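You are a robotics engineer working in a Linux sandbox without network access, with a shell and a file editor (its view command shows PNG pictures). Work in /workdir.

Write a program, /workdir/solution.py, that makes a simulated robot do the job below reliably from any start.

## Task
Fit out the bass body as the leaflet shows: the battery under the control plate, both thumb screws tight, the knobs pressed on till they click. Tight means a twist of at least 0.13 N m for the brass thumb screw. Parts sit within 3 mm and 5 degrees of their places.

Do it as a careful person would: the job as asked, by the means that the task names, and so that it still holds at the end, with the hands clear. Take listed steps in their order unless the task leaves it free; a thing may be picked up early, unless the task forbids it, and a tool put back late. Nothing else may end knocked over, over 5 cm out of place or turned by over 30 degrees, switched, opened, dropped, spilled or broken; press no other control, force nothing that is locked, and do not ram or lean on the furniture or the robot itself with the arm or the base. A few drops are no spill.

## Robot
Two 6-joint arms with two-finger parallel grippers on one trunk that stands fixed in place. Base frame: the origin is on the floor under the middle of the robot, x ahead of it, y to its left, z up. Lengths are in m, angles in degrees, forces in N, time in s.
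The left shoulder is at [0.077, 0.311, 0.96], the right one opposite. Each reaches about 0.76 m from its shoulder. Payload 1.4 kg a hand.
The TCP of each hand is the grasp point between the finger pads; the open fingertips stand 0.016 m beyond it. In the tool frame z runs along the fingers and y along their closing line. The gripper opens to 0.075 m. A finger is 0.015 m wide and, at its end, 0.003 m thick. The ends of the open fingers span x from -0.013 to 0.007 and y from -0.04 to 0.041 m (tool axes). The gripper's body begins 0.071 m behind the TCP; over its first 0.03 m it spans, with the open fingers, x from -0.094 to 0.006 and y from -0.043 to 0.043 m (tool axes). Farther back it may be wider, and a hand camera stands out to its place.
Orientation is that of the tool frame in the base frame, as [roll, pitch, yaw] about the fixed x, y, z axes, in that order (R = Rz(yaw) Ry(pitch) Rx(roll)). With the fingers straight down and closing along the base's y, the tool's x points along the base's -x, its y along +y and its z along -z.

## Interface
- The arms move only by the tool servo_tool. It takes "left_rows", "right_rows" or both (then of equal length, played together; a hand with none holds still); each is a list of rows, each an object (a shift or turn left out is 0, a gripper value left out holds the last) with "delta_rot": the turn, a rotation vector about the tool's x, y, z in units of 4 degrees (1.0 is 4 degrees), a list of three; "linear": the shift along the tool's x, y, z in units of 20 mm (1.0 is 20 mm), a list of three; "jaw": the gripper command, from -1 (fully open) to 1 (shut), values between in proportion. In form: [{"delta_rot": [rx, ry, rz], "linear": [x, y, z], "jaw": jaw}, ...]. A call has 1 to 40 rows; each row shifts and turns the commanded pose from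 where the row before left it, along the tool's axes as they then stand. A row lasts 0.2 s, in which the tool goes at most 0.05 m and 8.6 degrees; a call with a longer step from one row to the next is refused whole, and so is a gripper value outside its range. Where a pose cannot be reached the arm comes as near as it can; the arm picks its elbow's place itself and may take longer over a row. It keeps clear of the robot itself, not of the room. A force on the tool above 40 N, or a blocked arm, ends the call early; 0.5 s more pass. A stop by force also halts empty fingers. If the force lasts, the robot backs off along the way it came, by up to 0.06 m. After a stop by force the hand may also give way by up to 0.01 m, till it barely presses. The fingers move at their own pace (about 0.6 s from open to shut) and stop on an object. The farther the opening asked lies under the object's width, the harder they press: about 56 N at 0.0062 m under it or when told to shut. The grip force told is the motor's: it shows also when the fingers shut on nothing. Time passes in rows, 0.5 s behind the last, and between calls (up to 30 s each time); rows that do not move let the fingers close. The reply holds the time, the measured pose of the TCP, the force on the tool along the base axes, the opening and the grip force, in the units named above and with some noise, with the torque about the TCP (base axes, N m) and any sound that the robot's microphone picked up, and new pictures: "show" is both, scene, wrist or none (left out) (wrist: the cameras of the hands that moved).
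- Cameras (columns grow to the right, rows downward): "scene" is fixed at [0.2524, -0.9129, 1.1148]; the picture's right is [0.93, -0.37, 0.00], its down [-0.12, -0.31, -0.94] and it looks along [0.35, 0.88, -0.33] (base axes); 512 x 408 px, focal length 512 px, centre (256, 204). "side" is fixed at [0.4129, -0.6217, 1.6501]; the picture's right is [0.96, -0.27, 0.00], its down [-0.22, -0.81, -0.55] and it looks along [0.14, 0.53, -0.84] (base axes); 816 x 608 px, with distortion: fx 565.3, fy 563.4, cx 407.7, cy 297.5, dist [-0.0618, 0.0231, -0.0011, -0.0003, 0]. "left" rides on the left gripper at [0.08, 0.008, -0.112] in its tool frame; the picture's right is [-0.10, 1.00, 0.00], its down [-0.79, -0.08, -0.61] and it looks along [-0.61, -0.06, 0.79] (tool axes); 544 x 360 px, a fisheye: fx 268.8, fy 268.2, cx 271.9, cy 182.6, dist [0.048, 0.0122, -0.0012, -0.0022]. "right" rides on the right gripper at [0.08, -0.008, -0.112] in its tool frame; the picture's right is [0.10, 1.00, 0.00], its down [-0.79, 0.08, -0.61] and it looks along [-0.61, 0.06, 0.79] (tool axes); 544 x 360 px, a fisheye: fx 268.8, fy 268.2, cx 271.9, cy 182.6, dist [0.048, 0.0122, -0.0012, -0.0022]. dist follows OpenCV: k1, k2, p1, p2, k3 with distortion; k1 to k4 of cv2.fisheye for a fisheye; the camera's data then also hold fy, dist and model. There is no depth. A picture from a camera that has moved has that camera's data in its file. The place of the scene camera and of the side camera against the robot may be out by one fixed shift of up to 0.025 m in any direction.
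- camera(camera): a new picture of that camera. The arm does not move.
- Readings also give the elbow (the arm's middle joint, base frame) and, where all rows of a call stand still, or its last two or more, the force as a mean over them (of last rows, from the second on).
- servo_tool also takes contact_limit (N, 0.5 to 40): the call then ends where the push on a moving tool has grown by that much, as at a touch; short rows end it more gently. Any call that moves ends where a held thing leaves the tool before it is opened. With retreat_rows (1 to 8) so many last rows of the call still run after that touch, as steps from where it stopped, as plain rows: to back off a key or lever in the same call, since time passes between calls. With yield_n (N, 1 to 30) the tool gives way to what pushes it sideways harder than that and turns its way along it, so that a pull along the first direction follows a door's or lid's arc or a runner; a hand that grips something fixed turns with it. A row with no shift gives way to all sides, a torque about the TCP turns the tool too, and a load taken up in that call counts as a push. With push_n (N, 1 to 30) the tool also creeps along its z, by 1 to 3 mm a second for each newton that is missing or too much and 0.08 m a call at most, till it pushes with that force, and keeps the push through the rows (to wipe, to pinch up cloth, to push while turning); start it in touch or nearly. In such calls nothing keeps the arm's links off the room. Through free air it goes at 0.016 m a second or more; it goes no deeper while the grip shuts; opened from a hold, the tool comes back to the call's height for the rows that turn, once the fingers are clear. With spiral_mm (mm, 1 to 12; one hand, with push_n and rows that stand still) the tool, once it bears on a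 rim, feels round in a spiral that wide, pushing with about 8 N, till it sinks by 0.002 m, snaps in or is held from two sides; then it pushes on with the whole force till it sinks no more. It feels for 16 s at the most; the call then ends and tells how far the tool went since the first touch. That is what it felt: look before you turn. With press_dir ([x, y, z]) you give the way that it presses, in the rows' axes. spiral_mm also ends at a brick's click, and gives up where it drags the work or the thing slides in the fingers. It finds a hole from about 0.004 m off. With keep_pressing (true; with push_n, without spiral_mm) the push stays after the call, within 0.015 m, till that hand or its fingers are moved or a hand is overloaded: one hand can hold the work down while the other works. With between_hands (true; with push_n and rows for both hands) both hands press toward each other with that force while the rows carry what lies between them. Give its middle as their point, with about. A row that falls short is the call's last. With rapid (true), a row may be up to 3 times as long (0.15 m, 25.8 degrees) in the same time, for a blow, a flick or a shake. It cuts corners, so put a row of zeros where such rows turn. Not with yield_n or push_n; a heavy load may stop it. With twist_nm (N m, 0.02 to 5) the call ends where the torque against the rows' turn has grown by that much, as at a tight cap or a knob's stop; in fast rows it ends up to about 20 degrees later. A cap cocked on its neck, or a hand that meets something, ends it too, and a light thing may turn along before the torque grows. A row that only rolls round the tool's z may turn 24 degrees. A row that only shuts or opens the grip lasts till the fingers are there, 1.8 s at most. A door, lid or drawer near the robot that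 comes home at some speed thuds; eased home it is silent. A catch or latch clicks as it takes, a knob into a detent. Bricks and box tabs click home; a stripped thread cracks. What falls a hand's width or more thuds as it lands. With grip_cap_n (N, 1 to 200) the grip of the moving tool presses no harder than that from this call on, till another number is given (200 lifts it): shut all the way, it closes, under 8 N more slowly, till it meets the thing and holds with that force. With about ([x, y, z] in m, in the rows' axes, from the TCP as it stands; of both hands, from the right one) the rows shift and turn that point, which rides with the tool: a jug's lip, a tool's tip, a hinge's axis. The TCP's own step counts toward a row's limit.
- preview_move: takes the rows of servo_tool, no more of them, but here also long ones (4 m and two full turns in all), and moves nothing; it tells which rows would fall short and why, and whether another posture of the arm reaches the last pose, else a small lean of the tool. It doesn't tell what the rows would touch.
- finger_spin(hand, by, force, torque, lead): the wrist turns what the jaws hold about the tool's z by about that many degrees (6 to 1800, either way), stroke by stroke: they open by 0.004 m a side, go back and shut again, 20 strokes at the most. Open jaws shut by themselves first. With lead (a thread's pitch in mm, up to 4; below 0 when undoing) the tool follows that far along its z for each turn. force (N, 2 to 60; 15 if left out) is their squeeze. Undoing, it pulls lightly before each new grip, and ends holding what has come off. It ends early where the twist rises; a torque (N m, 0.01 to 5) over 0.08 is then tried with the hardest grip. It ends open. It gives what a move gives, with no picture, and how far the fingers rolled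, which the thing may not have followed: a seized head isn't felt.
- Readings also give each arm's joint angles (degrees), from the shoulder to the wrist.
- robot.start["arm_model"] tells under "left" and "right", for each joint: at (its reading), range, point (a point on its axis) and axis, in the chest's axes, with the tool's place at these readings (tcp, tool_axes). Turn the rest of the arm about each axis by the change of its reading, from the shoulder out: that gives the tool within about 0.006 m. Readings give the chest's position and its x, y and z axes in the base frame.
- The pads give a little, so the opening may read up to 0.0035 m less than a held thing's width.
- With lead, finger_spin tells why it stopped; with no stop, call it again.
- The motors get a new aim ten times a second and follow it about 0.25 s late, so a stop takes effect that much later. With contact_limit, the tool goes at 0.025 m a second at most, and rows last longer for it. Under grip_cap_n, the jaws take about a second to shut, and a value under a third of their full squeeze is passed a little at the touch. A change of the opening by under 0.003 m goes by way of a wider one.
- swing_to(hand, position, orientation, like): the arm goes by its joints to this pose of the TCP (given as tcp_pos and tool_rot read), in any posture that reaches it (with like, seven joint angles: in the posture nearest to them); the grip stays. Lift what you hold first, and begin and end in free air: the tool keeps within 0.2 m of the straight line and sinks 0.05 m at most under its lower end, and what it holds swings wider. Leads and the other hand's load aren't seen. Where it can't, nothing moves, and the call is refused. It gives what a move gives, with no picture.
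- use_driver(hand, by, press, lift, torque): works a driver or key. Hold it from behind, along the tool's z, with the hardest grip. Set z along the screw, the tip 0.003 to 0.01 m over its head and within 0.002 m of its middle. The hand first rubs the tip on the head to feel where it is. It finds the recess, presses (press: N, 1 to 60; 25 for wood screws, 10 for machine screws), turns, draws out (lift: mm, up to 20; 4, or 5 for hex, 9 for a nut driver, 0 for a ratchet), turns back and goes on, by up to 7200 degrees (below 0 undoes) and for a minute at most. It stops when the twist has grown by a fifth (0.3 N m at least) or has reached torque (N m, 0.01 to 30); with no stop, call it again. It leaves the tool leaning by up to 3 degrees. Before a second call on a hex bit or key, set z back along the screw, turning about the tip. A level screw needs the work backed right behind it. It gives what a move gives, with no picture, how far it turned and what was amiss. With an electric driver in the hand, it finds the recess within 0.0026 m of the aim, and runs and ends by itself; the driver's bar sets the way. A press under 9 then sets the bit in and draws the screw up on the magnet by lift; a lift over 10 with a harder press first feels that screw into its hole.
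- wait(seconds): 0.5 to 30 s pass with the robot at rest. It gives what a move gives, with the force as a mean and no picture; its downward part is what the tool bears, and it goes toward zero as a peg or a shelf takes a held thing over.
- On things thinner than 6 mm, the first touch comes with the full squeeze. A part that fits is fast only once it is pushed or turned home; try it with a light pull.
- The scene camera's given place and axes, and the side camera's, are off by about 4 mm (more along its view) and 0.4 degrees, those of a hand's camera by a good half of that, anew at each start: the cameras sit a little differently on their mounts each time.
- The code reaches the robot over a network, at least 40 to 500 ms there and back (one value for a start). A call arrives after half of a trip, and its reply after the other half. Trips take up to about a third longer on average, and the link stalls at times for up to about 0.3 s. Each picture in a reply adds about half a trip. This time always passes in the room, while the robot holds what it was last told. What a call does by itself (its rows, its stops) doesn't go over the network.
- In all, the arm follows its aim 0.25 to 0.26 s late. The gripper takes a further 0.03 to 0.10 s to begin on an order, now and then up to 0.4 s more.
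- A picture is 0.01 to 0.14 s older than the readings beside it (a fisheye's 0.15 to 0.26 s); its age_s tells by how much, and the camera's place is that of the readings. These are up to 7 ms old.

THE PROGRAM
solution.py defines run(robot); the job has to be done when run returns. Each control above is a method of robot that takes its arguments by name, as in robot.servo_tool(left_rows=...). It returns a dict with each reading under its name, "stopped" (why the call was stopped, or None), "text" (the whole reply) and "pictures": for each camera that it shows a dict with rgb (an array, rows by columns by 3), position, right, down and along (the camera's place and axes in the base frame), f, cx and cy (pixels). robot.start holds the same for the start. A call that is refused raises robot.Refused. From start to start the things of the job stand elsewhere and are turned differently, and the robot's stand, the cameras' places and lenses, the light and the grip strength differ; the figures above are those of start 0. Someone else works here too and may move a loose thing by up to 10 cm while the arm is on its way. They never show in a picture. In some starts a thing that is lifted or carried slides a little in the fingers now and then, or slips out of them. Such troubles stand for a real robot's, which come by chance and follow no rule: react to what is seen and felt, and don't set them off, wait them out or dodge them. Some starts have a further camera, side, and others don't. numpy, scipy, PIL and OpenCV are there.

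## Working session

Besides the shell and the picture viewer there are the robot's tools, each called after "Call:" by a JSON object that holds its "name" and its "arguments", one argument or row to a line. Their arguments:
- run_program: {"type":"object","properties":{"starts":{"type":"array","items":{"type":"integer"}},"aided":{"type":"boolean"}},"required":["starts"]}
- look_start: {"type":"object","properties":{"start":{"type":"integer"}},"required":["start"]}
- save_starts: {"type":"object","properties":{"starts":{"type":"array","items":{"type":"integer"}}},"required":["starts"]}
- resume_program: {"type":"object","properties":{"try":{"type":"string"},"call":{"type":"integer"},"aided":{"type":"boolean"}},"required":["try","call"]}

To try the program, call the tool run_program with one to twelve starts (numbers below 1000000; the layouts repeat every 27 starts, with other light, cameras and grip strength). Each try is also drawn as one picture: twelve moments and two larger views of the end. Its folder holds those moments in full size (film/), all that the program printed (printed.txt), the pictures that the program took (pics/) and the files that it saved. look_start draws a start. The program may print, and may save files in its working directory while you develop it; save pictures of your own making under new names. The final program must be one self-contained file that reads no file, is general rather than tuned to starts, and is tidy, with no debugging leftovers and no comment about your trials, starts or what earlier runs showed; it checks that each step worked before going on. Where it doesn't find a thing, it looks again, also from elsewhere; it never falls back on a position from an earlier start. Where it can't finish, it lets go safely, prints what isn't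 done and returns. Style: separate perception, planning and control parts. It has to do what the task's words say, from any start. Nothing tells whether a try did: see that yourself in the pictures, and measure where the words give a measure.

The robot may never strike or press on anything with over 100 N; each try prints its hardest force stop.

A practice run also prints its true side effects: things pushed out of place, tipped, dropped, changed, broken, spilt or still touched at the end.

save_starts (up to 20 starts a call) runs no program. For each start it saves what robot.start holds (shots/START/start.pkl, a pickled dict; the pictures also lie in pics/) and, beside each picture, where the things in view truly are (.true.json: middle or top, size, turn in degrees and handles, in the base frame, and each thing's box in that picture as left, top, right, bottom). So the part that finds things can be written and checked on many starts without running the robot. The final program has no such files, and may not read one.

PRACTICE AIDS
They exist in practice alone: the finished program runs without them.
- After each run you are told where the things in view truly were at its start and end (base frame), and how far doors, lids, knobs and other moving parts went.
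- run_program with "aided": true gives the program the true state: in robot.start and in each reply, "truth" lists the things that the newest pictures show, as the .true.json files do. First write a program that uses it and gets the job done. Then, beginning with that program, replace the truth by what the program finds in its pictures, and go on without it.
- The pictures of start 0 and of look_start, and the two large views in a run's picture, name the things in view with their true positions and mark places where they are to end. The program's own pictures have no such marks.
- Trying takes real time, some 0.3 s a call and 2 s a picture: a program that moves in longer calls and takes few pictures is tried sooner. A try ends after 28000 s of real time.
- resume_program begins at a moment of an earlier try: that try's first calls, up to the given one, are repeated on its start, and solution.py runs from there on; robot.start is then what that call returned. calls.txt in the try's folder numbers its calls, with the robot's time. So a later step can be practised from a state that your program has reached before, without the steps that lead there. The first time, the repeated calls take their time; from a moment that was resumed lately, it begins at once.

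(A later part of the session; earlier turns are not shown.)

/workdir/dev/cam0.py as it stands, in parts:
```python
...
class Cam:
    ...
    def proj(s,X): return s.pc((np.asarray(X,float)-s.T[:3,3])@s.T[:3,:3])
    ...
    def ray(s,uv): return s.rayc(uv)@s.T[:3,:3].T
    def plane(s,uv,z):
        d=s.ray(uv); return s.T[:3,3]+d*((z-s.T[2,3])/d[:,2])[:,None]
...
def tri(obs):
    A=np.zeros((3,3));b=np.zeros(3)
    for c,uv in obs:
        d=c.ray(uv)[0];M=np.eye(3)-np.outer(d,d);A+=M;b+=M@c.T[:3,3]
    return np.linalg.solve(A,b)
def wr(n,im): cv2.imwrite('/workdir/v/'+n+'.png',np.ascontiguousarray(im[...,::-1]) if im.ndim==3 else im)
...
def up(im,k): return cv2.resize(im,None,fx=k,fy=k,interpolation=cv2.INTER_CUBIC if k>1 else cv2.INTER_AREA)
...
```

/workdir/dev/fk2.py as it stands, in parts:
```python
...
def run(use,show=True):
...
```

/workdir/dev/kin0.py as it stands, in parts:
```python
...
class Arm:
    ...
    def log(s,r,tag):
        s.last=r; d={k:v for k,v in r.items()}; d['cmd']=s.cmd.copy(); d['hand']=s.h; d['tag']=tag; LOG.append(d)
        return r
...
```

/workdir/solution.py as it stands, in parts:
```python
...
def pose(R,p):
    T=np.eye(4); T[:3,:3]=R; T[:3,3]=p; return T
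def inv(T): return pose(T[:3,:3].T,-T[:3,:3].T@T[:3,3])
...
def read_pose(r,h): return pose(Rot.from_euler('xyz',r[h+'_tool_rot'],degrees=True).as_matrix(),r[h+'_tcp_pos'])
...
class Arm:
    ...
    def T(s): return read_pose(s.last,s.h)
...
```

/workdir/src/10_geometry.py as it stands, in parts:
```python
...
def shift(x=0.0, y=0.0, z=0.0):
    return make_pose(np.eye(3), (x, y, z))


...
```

```bash
cd /workdir/dev; python3 -c "
from fk2 import *
run(['off','cam','base','back','comp','gb'])
" | sed 's/.*back/back/'; cat >> cam0.py <<'E'
def zoom(im,x0,x1,y0,y1,k,step=20,g=0.6):
    o=up((255*(im[y0:y1,x0:x1]/255.)**g).astype(np.uint8),k)
    for x in range(-(-x0//step)*step,x1,step):
        cv2.putText(o,str(x),(int((x-x0+.5)*k)-10,10),0,0.4,(0,255,255),1)
        for y in range(-(-y0//step)*step,y1,step):
            cv2.circle(o,(int((x-x0+.5)*k),int((y-y0+.5)*k)),1,(0,255,255),-1); cv2.putText(o,str(y),(0,int((y-y0+.5)*k)+4),0,0.4,(0,255,255),1)
    return o
E
python3 -c "
from sfm import *
L=pickle.load(open('../runs/005_start3/log.pkl','rb'))
Jw=[l for l in L if l['tag']=='jaw']; print([l[l['hand']+'_finger_gap'] for l in Jw])
L6=pickle.load(open('../runs/006_start3/log.pkl','rb'))
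a=zoom(L6[1]['pictures']['right']['rgb'],70,460,130,360,3); b=zoom(Jw[3]['pictures']['right']['rgb'],70,460,130,360,3)
d=pickle.load(open('../shots/4/start.pkl','rb'))
c=zoom(d['pictures']['side']['rgb'],330,570,0,230,3)
d=pickle.load(open('../shots/0/start.pkl','rb'))
e=zoom(d['pictures']['scene']['rgb'],0,240,0,230,3)
wr('a',np.vstack([np.hstack([a,c]),np.hstack([b,e])]))
"
```

```text
back [-0.1   0.04  0.04 -0.04 -0.03 -0.02] comp [ 0.    0.04 -0.24  0.57  0.46  0.01] gb [-0.   -0.   -0.    0.07  0.03  0.21]
back [-0.12 -0.03  0.04 -0.01 -0.05  0.  ] comp [ 0.    0.05 -0.14  0.07  0.38  0.01] gb [ 0.   -0.   -0.    0.25  0.04  0.27]
back [-0.15 -0.03  0.   -0.05 -0.06 -0.04] comp [-0.    0.01 -0.02  0.28 -0.05  0.  ] gb [ 0.    0.   -0.    0.08  0.11  0.05]
back [-0.15 -0.04  0.01 -0.02 -0.02 -0.02] comp [0.   0.02 0.01 0.33 0.36 0.  ] gb [ 0.    0.   -0.    0.13  0.05  0.04]
back [-0.12 -0.02  0.01  0.01 -0.   -0.03] comp [ 0.   -0.03  0.06  0.25  0.7  -0.  ] gb [-0.    0.    0.    0.16  0.02 -0.1 ]
back [-0.14 -0.03 -0.02 -0.02 -0.02 -0.04] comp [ 0.   -0.01  0.05  0.32  0.83  0.01] gb [ 0.   -0.    0.    0.07 -0.03  0.18]
back [-0.13 -0.01  0.01 -0.03 -0.   -0.02] comp [ 0.   -0.02  0.04  0.08  0.22 -0.  ] gb [ 0.   -0.    0.    0.08  0.09 -0.06]
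back [-0.14 -0.01  0.03  0.04 -0.02 -0.04] comp [ 0.   -0.02  0.02  0.35  0.34 -0.01] gb [ 0.    0.    0.    0.14  0.09 -0.09]
back', 'comp', 'gb'] [3.53 5.13 3.49 2.51 2.91 3.48 2.21 4.84] 3.51
[0.0559, 0.0381, 0.019, 0.0, 0.0559, 0.038, 0.0191, 0.0]
```

View /workdir/v/a.png

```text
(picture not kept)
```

```bash
cd /workdir/dev
python3 -c "
from sfm import *
d=pickle.load(open('../shots/0/start.pkl','rb'))
c=Cam(d['pictures']['scene']); c.T=inv(read_pose(d,'right'))@c.T
for uv,y in (((47,171),-.039),((63,171),-.039),((91,128),-.05),((127,92),-.062),((177,72),-.068),((28,55),-.068),((176,59),-.068),((40,122),-.05)):
    r=c.ray(uv)[0]; print(uv,(c.T[:3,3]+r*(y-c.T[1,3])/r[1])*1000)
L=pickle.load(open('../runs/005_start3/log.pkl','rb'));l=[l for l in L if l['tag']=='jaw'][0]
c=Cam(l['pictures']['right']); X=inv(read_pose(l,'right'))@c.T
print(X.round(5).tolist())
for n,s,a,b in (('tipL',-1,(200,141.5),(270.5,146.5)),('tipR',1,(343,154),(274.5,147)),('kneeL',-1,(111,225),(206,238)),('baseL',-1,(85,270),(194,290)),('kneeR',1,(434,256),(342,256)),('baseR',1,(440,272),(345,276)),('neckL',-1,(181,168),(259,177)),('neckR',1,(364,184),(286,180)),('inR',1,(395,273),(287,274))):
    print(n,tri([(Cam(c.p,pose(np.eye(3),[0,-s*0.0375,0])@X),a),(Cam(c.p,X),b)])*1000)
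c.T=X
for s,uvs in ((-1,[(203,145),(203.5,157),(199.5,200),(195,230),(189.5,268),(175,195),(158,225)]),(1,[(340,156),(336.5,168),(335.5,210),(335,260),(333.5,305),(360,200)])):
    for uv in uvs:
        r=c.ray(uv)[0]; print(uv,(c.T[:3,3]+r*(s*0.0375-c.T[1,3])/r[1])*1000)
# slab
d=pickle.load(open('../shots/2/start.pkl','rb')); c=Cam(d['pictures']['side'])
for z in (0.893,0.85): print(c.plane(np.array([(752-612,447),(901-612,386),(762-612,68),(665-612,95)])*4/3,z))
import os
for h in('left','right'):
    Xs=[inv(read_pose(d,h))@Cam(d['pictures'][h]).T for d in (pickle.load(open(f'../shots/{i}/start.pkl','rb')) for i in os.listdir('../shots'))]
    print(h,np.mean(Xs,0).round(4).tolist(),np.std(Xs,0).max())
"; python3 -c "
import sys; sys.path.append('/workdir/dev')
from sfm import *
a=pickle.load(open('../shots/3/start.pkl','rb'));b=pickle.load(open('../shots/4/start.pkl','rb'))
ims=[]
for d in (a,b):
    c=Cam(d['pictures']['side']); im=(255*(c.p['rgb']/255.)**0.5).astype(np.uint8).copy()
    for z in (0.893,0.853):
        P=np.array([(0.18,0.42,z),(0.18,-0.42,z),(-0.06,-0.42,z),(-0.06,0.42,z)])
        cv2.polylines(im,[c.proj(P).astype(np.int32)],True,(0,255,0))
    ims.append(im)
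wr('a',np.hstack([ims[0][:,400:],ims[1][:,:420]]))"
```

```text
(47, 171) [  8.93 -39.     7.36]
(63, 171) [ -2.21 -39.     8.53]
(91, 128) [-25.25 -50.   -24.25]
(127, 92) [-51.78 -62.   -50.05]
(177, 72) [-87.4  -68.   -63.02]
(28, 55) [  9.42 -68.   -77.1 ]
(176, 59) [-87.21 -68.   -72.03]
(40, 122) [  8.56 -50.   -31.  ]
[[0.09703, -0.78726, -0.60893, 0.08041], [0.99528, 0.07647, 0.05974, -0.00786], [-0.00046, -0.61186, 0.79097, -0.11276], [0.0, 0.0, 0.0, 1.0]]
tipL [ 9.62 -1.64 10.14]
tipR [9.62 0.46 9.76]
kneeL [  6.86 -24.01 -51.57]
baseL [  8.14 -23.96 -73.3 ]
kneeR [ 11.12  22.34 -59.97]
baseR [ 10.27  22.33 -67.06]
neckL [  5.94  -6.53 -11.28]
neckR [  8.6    5.6  -15.92]
inR [  9.23   3.84 -66.  ]
(203, 145) [  7.78 -37.5    9.71]
(203.5, 157) [  0.38 -37.5    9.39]
(199.5, 200) [-17.02 -37.5   -6.46]
(195, 230) [-24.61 -37.5  -21.45]
(189.5, 268) [-32.61 -37.5  -39.8 ]
(175, 195) [ 14.98 -37.5  -39.79]
(158, 225) [ 18.43 -37.5  -58.38]
(340, 156) [ 6.56 37.5  12.2 ]
(336.5, 168) [-1.78 37.5  12.4 ]
(335.5, 210) [-17.98  37.5   -5.58]
(335, 260) [-33.95  37.5  -28.28]
(333.5, 305) [-47.96  37.5  -48.23]
(360, 200) [  9.42  37.5  -28.11]
[[-0.07 -0.44  0.89]
 [ 0.16 -0.45  0.89]
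 [ 0.17  0.41  0.89]
 [-0.07  0.42  0.89]]
[[-0.08 -0.42  0.85]
 [ 0.16 -0.44  0.85]
 [ 0.18  0.48  0.85]
 [-0.08  0.48  0.85]]
left [[-0.0976, -0.7868, -0.6094, 0.0795], [0.9952, -0.0772, -0.0597, 0.0079], [-0.0, -0.6123, 0.7906, -0.1122], [0.0, 0.0, 0.0, 1.0]] 0.001003104761349906
right [[0.0974, -0.7869, -0.6094, 0.0795], [0.9952, 0.0771, 0.0595, -0.0077], [0.0001, -0.6123, 0.7907, -0.1128], [0.0, 0.0, 0.0, 1.0]] 0.0009952599292395625
```

View /workdir/v/a.png

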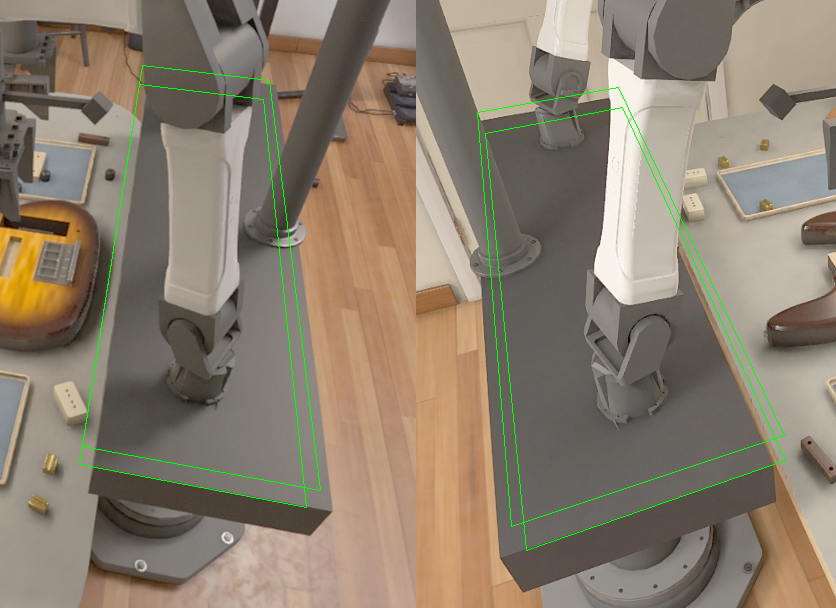

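```bash
cd /workdir && ls -la . src dev runs && cat src/00_head.py src/10_geometry.py
```

```text
.:
total 52
drwxr-xr-x  9 agent agent 4096 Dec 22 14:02 .
drwxr-xr-x 22 root  root  4096 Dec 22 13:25 ..
drwxr-xr-x  2 agent agent 4096 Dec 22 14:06 dev
drwxr-xr-x  2 agent agent 4096 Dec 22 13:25 pics
drwxr-xr-x 10 agent agent 4096 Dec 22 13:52 runs
drwxr-xr-x 42 agent agent 4096 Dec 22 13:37 shots
-rw-r--r--  1 agent agent 7520 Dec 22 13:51 solution.py
drwxr-xr-x  2 agent agent 4096 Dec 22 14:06 src
drwxr-xr-x  3 agent agent 4096 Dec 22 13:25 start0
-rw-r--r--  1 agent agent  286 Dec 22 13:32 tr.py
drwxr-xr-x  2 agent agent 4096 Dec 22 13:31 v

dev:
total 8688
drwxr-xr-x 2 agent agent    4096 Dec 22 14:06 .
drwxr-xr-x 9 agent agent    4096 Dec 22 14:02 ..
-rw-r--r-- 1 agent agent   74314 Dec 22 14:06 ba.pkl
-rw-r--r-- 1 agent agent    5851 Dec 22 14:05 ba.py
-rw-r--r-- 1 agent agent    3295 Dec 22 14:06 cam0.py
-rw-r--r-- 1 agent agent    2621 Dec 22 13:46 fitkin.py
-rw-r--r-- 1 agent agent    3365 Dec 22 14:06 fk2.py
-rw-r--r-- 1 agent agent    1613 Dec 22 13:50 geo.py
-rw-r--r-- 1 agent agent    5999 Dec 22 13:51 kin0.py
-rw-r--r-- 1 agent agent 8711499 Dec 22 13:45 ref.pkl
-rw-r--r-- 1 agent agent    4402 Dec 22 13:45 sfm.py
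-rw-r--r-- 1 agent agent   52279 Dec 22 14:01 solve7.pkl
-rw-r--r-- 1 agent agent     763 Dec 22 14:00 solve7.py

runs:
total 40
drwxr-xr-x 10 agent agent 4096 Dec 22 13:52 .
drwxr-xr-x  9 agent agent 4096 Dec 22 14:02 ..
drwxr-xr-x  3 agent agent 4096 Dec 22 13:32 002_start1
drwxr-xr-x  4 agent agent 4096 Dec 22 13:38 004_start3
drwxr-xr-x  4 agent agent 4096 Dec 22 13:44 005_start3
drwxr-xr-x  4 agent agent 4096 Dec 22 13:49 006_start3
drwxr-xr-x  4 agent agent 4096 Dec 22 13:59 007_start0
drwxr-xr-x  4 agent agent 4096 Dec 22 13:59 007_start14
drwxr-xr-x  4 agent agent 4096 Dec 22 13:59 007_start20
drwxr-xr-x  4 agent agent 4096 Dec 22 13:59 007_start9

src:
total 16
drwxr-xr-x 2 agent agent 4096 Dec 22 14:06 .
drwxr-xr-x 9 agent agent 4096 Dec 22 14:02 ..
-rw-r--r-- 1 agent agent  672 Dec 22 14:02 00_head.py
-rw-r--r-- 1 agent agent 2284 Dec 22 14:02 10_geometry.py
-rw-r--r-- 1 agent agent    0 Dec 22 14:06 20_arm_model.py
"""Fits out the bass body: saddles, pickups, thumb rest, battery, control plate, thumb screws, knobs.

The file has these parts: geometry, the shapes of the things, the arm's model, perception, planning,
control, and the job itself.  Lengths are in metres and angles in degrees, except for joint angles and
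twists, which are in radians.  A pose is a 4 x 4 matrix.  The arms' readings are too coarse for the
work, so the hand cameras calibrate them against the body and the two trays; "world" is the base frame
after that correction.
"""
import itertools
from dataclasses import dataclass, field

import cv2
import numpy as np
from scipy.spatial.transform import Rotation


# ======================================================================================================
# Geometry
# ======================================================================================================

MM = 0.001
X, Y, Z = np.eye(3)


def turn(axis, degrees):
    """The pose that turns about an axis through the origin; several angles give several poses."""
    return make_pose(Rotation.from_rotvec(np.radians(degrees)[..., None] * axis).as_matrix())


def shift(x=0.0, y=0.0, z=0.0):
    return make_pose(np.eye(3), (x, y, z))


def make_pose(rotation, position=0.0):
    pose = np.zeros(np.shape(rotation)[:-2] + (4, 4))
    pose[..., :3, :3], pose[..., :3, 3], pose[..., 3, 3] = rotation, position, 1.0
    return pose


def level_pose(x, y, z, yaw):
    return shift(x, y, z) @ turn(Z, yaw)


def invert(pose):
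    back = np.swapaxes(pose[..., :3, :3], -1, -2)
    return make_pose(back, -(back @ pose[..., :3, 3:])[..., 0])


def apply(pose, points):
    """Points (n, 3) carried by one pose, or by each of several."""
    moved = np.asarray(points, float) @ np.swapaxes(pose[..., :3, :3], -1, -2)
    return moved + (pose[:3, 3] if pose.ndim == 2 else pose[..., None, :3, 3])


def nudge(pose, twist):
    """The pose shifted by twist[:3] and turned about its own origin by twist[3:], in the outer axes."""
    return make_pose(Rotation.from_rotvec(twist[3:]).as_matrix() @ pose[:3, :3], pose[:3, 3] + twist[:3])


def twist_between(first, second):
    """The twist with which nudge takes the first pose to the second."""
    rotation = Rotation.from_matrix(second[:3, :3] @ first[:3, :3].T).as_rotvec()
    return np.r_[second[:3, 3] - first[:3, 3], rotation]


def gap_between(first, second):
    """How far apart two poses are: (distance, degrees)."""
    twist = twist_between(first, second)
    return norm(twist[:3]), np.degrees(norm(twist[3:]))


def norm(vectors):
    return np.linalg.norm(vectors, axis=-1)


def unit(vectors):
    return vectors / (norm(vectors)[..., None] + 1e-12)


def yaw_of(pose):
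    return np.degrees(np.arctan2(pose[1, 0], pose[0, 0]))


def tilt_of(pose):
    return np.degrees(np.arccos(np.clip(pose[..., 2, 2], -1.0, 1.0)))


def wrap(degrees, period=360.0):
    return (degrees + period / 2) % period - period / 2
```

```bash
cd /workdir && cat dev/kin0.py dev/cam0.py && cat tr.py
```

```text
import numpy as np, pickle, time
from scipy.spatial.transform import Rotation as Rot
J=[0,1,3,4,5,6]
def rv(v): return Rot.from_rotvec(v).as_matrix()
def logR(R): return Rot.from_matrix(R).as_rotvec()
def pose(R,p):
    T=np.eye(4); T[:3,:3]=R; T[:3,3]=p; return T
def inv(T): return pose(T[:3,:3].T,-T[:3,:3].T@T[:3,3])
def Rz(a): return rv([0,0,np.radians(a)])
def Ry(a): return rv([0,np.radians(a),0])
def Rx(a): return rv([np.radians(a),0,0])
DOWN=np.diag([-1.,1,-1])
class Kin:
    def __init__(s,start,hand):
        m=start['arm_model'][hand]
        s.at=np.radians(np.array(m['at'])[J]); s.rng=np.radians(np.array(m['range'])[J])
        c=np.array([0,0,0.96])
        s.P=np.array(m['point'])[J]+c; s.A=np.array(m['axis'])[J]; s.A/=np.linalg.norm(s.A,axis=1)[:,None]
        u,_,v=np.linalg.svd(np.array(m['tool_axes']).T)
        s.T0=pose(u@v,np.array(m['tcp'])+c)
    def fk(s,q,jac=False):
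        T=np.eye(4); ax=[];pt=[]
        for i in range(6):
            ax.append(T[:3,:3]@s.A[i]); pt.append(T[:3,:3]@s.P[i]+T[:3,3])
            R=rv(s.A[i]*(q[i]-s.at[i])); T=T@pose(R,s.P[i]-R@s.P[i])
        T=T@s.T0
        if not jac: return T
        ax=np.array(ax);pt=np.array(pt)
        return T,np.vstack([np.cross(ax,T[:3,3]-pt).T,ax.T])
    def ik(s,T,q):
        q=np.array(q,float)
        for it in range(60):
            F,Jm=s.fk(q,True)
            e=np.r_[T[:3,3]-F[:3,3],logR(T[:3,:3]@F[:3,:3].T)]
            if np.abs(e).max()<1e-5: return q
            d=np.linalg.solve(Jm.T@Jm+1e-5*np.eye(6),Jm.T@e)
            q=np.clip(q+d*min(1,0.4/np.abs(d).max()),s.rng[:,0],s.rng[:,1])
        return None
def read_pose(r,h): return pose(Rot.from_euler('xyz',r[h+'_tool_rot'],degrees=True).as_matrix(),r[h+'_tcp_pos'])
LOG=[]
class Arm:
    def __init__(s,robot,hand):
        s.r=robot;s.h=hand;s.k=Kin(robot.start,hand);s.last=robot.start
        s.cmd=read_pose(robot.start,hand)
    @property
    def q(s): return np.radians(np.array(s.last[s.h+'_joint angles'])[J])
    @property
    def T(s): return read_pose(s.last,s.h)
    def rows(s,T,step=0.04,turn=8,n=None):
        A=s.cmd; w=logR(A[:3,:3].T@T[:3,:3]); d=T[:3,3]-A[:3,3]
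        if n is None: n=max(1,int(np.ceil(max(np.linalg.norm(d)/step,np.degrees(np.linalg.norm(w))/turn))))
        out=[]
        for i in range(n):
            R=A[:3,:3]@rv(w*i/n)
            out.append({'linear':list(R.T@d/n/0.02),'delta_rot':list(np.degrees(w)/n/4)})
        return out
    def log(s,r,tag):
        s.last=r; d={k:v for k,v in r.items()}; d['cmd']=s.cmd.copy(); d['hand']=s.h; d['tag']=tag; LOG.append(d)
        return r
    def go(s,T,show=None,jaw=None,still=0,tag='',step=0.04,turn=8,n=None,**kw):
        rows=s.rows(T,step,turn,n)+[{} for _ in range(still)]
        if jaw is not None: rows[0]['jaw']=jaw
        if show: kw['show']=show
        while len(rows)>40:
            s.r.servo_tool(**{s.h+'_rows':rows[:40]}); rows=rows[40:]
        r=s.r.servo_tool(**{s.h+'_rows':rows},**kw); s.cmd=T.copy()
        if r['stopped']: print('STOP',tag,r['stopped'])
        return s.log(r,tag)
    def swing(s,T,like=None,tag=''):
        kw={}
        if like is not None: kw['like']=list(np.insert(np.degrees(like),2,0))
        r=s.r.swing_to(hand=s.h,position=list(T[:3,3]),orientation=list(Rot.from_matrix(T[:3,:3]).as_euler('xyz',degrees=True)),**kw); s.cmd=T.copy()
        return s.log(r,tag)
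    def err(s):
        qc=s.k.ik(s.cmd,s.q)
        return f"t={s.last['time']} dp={np.round((s.T[:3,3]-s.cmd[:3,3])*1000,1)} dq={None if qc is None else np.round(np.degrees(s.q-qc),2)} F={s.last[s.h+'_wrist_force']} M={s.last[s.h+'_wrist_torque']}"
def save(): pickle.dump(LOG,open('log.pkl','wb'))
def aik(T,hand):
    sg=1 if hand=='right' else -1
    T=np.asarray(T); x,y,z,p=T[...,:3,0],T[...,:3,1],T[...,:3,2],T[...,:3,3]
    W=p-0.044*x-0.1665*z-np.array([0.06,-0.3*sg,0.96])
    az=np.arctan2(W[...,1],W[...,0]); c,s=np.cos(az),np.sin(az)
    zr=z[...,0]*c+z[...,1]*s; zn=-z[...,0]*s+z[...,1]*c
    pitch=np.pi-np.arctan2(zr,-z[...,2])
    q5=np.pi/2-sg*np.arcsin(np.clip(zn,-1,1))
    q6=sg*np.arctan2(-x[...,0]*s+x[...,1]*c,-y[...,0]*s+y[...,1]*c)
    r=np.hypot(W[...,0],W[...,1])-0.02-0.074*np.sin(pitch); h=W[...,2]-0.074*np.cos(pitch)
    a,b=0.264,0.2523
    cs=(r*r+h*h-a*a-b*b)/(2*a*b)
    e=np.arccos(np.where(np.abs(cs)<=1,cs,np.nan))
    q2=np.arctan2(r,h)-np.arctan2(b*np.sin(e),a+b*np.cos(e)); q3=e+np.radians(13.76)
    return np.stack([sg*az,q2,q3,pitch-q2-q3,q5,q6],-1)
RNG=np.radians([[-148,173],[-88,118],[2,175],[-88,88],[2,178],[-118,118]])
def okq(q,m=3,bend=12):
    m=np.radians(m); return np.all((q>RNG[:,0]+m)&(q<RNG[:,1]-m),-1)&(q[...,2]>np.radians(13.76+bend))
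def look(hand,P,d,tilt,yaw=0,head=None,ang=18,side=0):
    sg=1 if hand=='right' else -1
    if head is None: head=np.degrees(np.arctan2(P[1]+0.3*sg,P[0]-0.06))
    R=Rz(head+yaw)@Ry(-tilt)@Rx(side)@DOWN
    u=np.array([-np.sin(np.radians(ang)),0,np.cos(np.radians(ang))])
    return pose(R,np.array(P)-R@(np.array([0.08,-0.008*sg,-0.112])+d*u))
def jgo(a,T,show=None,tag='',still=1,**kw):
    q0=aik(a.cmd,a.h);q1=aik(T,a.h)
    n=int(max(np.degrees(np.abs(q1-q0)).sum()/9,np.linalg.norm(T[:3,3]-a.cmd[:3,3])/0.025,np.degrees(np.linalg.norm(logR(T[:3,:3].T@a.cmd[:3,:3])))/4.5))+3
    s=0.5-0.5*np.cos(np.pi*np.arange(1,n)/n)
    P=[a.cmd]+[a.k.fk(q0+(q1-q0)*x) for x in s]+[T]
    for p,x in zip(P[1:-1],s): p[2,3]=max(p[2,3],min(a.cmd[2,3],T[2,3]))
    rows=[{'linear':list((inv(A)@B)[:3,3]/0.02),'delta_rot':list(np.degrees(logR((inv(A)@B)[:3,:3]))/4)} for A,B in zip(P,P[1:])]+[{}]*still
    t=time.time()
    while len(rows)>40:
        a.r.servo_tool(**{a.h+'_rows':rows[:40]}); rows=rows[40:]
    r=a.r.servo_tool(**{a.h+'_rows':rows},**({'show':show} if show else {}),**kw); a.cmd=T.copy(); a.log(r,tag); LOG[-1]['real']=(time.time()-t,len(rows))
    if 'out of reach' in r['text'] or r['stopped'] or np.linalg.norm(a.T[:3,3]-T[:3,3])>0.02:
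        print('SHORT',tag,r['text'][-200:]); a.swing(a.T)
    return r
import numpy as np, cv2
class Cam:
    def __init__(s,p,T=None):
        s.p=p; s.f=np.array([p['f'],p.get('fy',p['f'])]); s.c=np.array([p['cx'],p['cy']]); s.model=p.get('model'); s.d=np.array(p.get('dist',[0]*5),float)
        u,_,v=np.linalg.svd(np.array([p['right'],p['down'],p['along']]).T)
        s.T=np.eye(4); s.T[:3,:3]=u@v; s.T[:3,3]=p['position']
        if T is not None: s.T=T
        s.K=np.array([[s.f[0],0,s.c[0]],[0,s.f[1],s.c[1]],[0,0,1]])
    def pc(s,X):
        X=np.asarray(X,float)
        if s.model=='fisheye':
            r=np.hypot(X[...,0],X[...,1])+1e-12; t=np.arctan2(r,X[...,2]); t2=t*t;d=s.d
            k=t*(1+t2*(d[0]+t2*(d[1]+t2*(d[2]+t2*d[3]))))/r
            return X[...,:2]*k[...,None]*s.f+s.c
        x=X[...,0]/X[...,2];y=X[...,1]/X[...,2];r2=x*x+y*y;k1,k2,p1,p2,k3=s.d
        k=1+r2*(k1+r2*(k2+r2*k3))
        return np.stack([x*k+2*p1*x*y+p2*(r2+2*x*x),y*k+p1*(r2+2*y*y)+2*p2*x*y],-1)*s.f+s.c
    def proj(s,X): return s.pc((np.asarray(X,float)-s.T[:3,3])@s.T[:3,:3])
    def rayc(s,uv):
        uv=np.asarray(uv,float).reshape(-1,1,2)
        n=(cv2.fisheye.undistortPoints(uv,s.K,s.d) if s.model=='fisheye' else cv2.undistortPoints(uv,s.K,s.d)).reshape(-1,2)
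        d=np.c_[n,np.ones(len(n))]; return d/np.linalg.norm(d,axis=1)[:,None]
    def ray(s,uv): return s.rayc(uv)@s.T[:3,:3].T
    def plane(s,uv,z):
        d=s.ray(uv); return s.T[:3,3]+d*((z-s.T[2,3])/d[:,2])[:,None]
    def ortho(s,x0,x1,y0,y1,z,res,interp=cv2.INTER_CUBIC):
        X,Y=np.meshgrid(np.arange(x0,x1-1e-9,res),np.arange(y1,y0+1e-9,-res))
        uv=s.proj(np.stack([X,Y,np.full_like(X,z)],-1)).astype(np.float32)
        return cv2.remap(s.p['rgb'],uv[...,0],uv[...,1],interp)
def tri(obs):
    A=np.zeros((3,3));b=np.zeros(3)
    for c,uv in obs:
        d=c.ray(uv)[0];M=np.eye(3)-np.outer(d,d);A+=M;b+=M@c.T[:3,3]
    return np.linalg.solve(A,b)
def wr(n,im): cv2.imwrite('/workdir/v/'+n+'.png',np.ascontiguousarray(im[...,::-1]) if im.ndim==3 else im)
def grid(ims,n):
    h=max(i.shape[0] for i in ims);w=max(i.shape[1] for i in ims)
    ims=[cv2.copyMakeBorder(i,0,h-i.shape[0],0,w-i.shape[1],cv2.BORDER_CONSTANT) for i in ims]
    ims=ims+[np.zeros_like(ims[0])]*(-len(ims)%n)
    return np.vstack([np.hstack(ims[i:i+n]) for i in range(0,len(ims),n)])
def up(im,k): return cv2.resize(im,None,fx=k,fy=k,interpolation=cv2.INTER_CUBIC if k>1 else cv2.INTER_AREA)
def rule(im,x0,y1,res,step=0.02):
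    im=im.copy();h,w=im.shape[:2]
    for x in np.arange(np.ceil(x0/step-1e-9)*step,x0+w*res,step):
        u=int(round((x-x0)/res)); cv2.putText(im,str(int(round(x*1000))),(u-10,12),0,0.4,(0,255,255),1)
        for y in np.arange(np.floor(y1/step+1e-9)*step,y1-h*res,-step):
            v=int(round((y1-y)/res)); cv2.circle(im,(u,v),1,(0,255,255),-1); cv2.putText(im,str(int(round(y*1000))),(0,v+4),0,0.4,(0,255,255),1)
    return im
def zoom(im,x0,x1,y0,y1,k,step=20,g=0.6):
    o=up((255*(im[y0:y1,x0:x1]/255.)**g).astype(np.uint8),k)
    for x in range(-(-x0//step)*step,x1,step):
        cv2.putText(o,str(x),(int((x-x0+.5)*k)-10,10),0,0.4,(0,255,255),1)
        for y in range(-(-y0//step)*step,y1,step):
            cv2.circle(o,(int((x-x0+.5)*k),int((y-y0+.5)*k)),1,(0,255,255),-1); cv2.putText(o,str(y),(0,int((y-y0+.5)*k)+4),0,0.4,(0,255,255),1)
    return o
import json,glob
def truth(i):
    out=[]
    for f in sorted(glob.glob(f'/workdir/shots/{i}/pics/*.true.json')):
        for t in json.load(open(f))['things']:
            if not any(t['name']==o['name'] and t.get('centre')==o.get('centre') for o in out): out.append(t)
    return out
```

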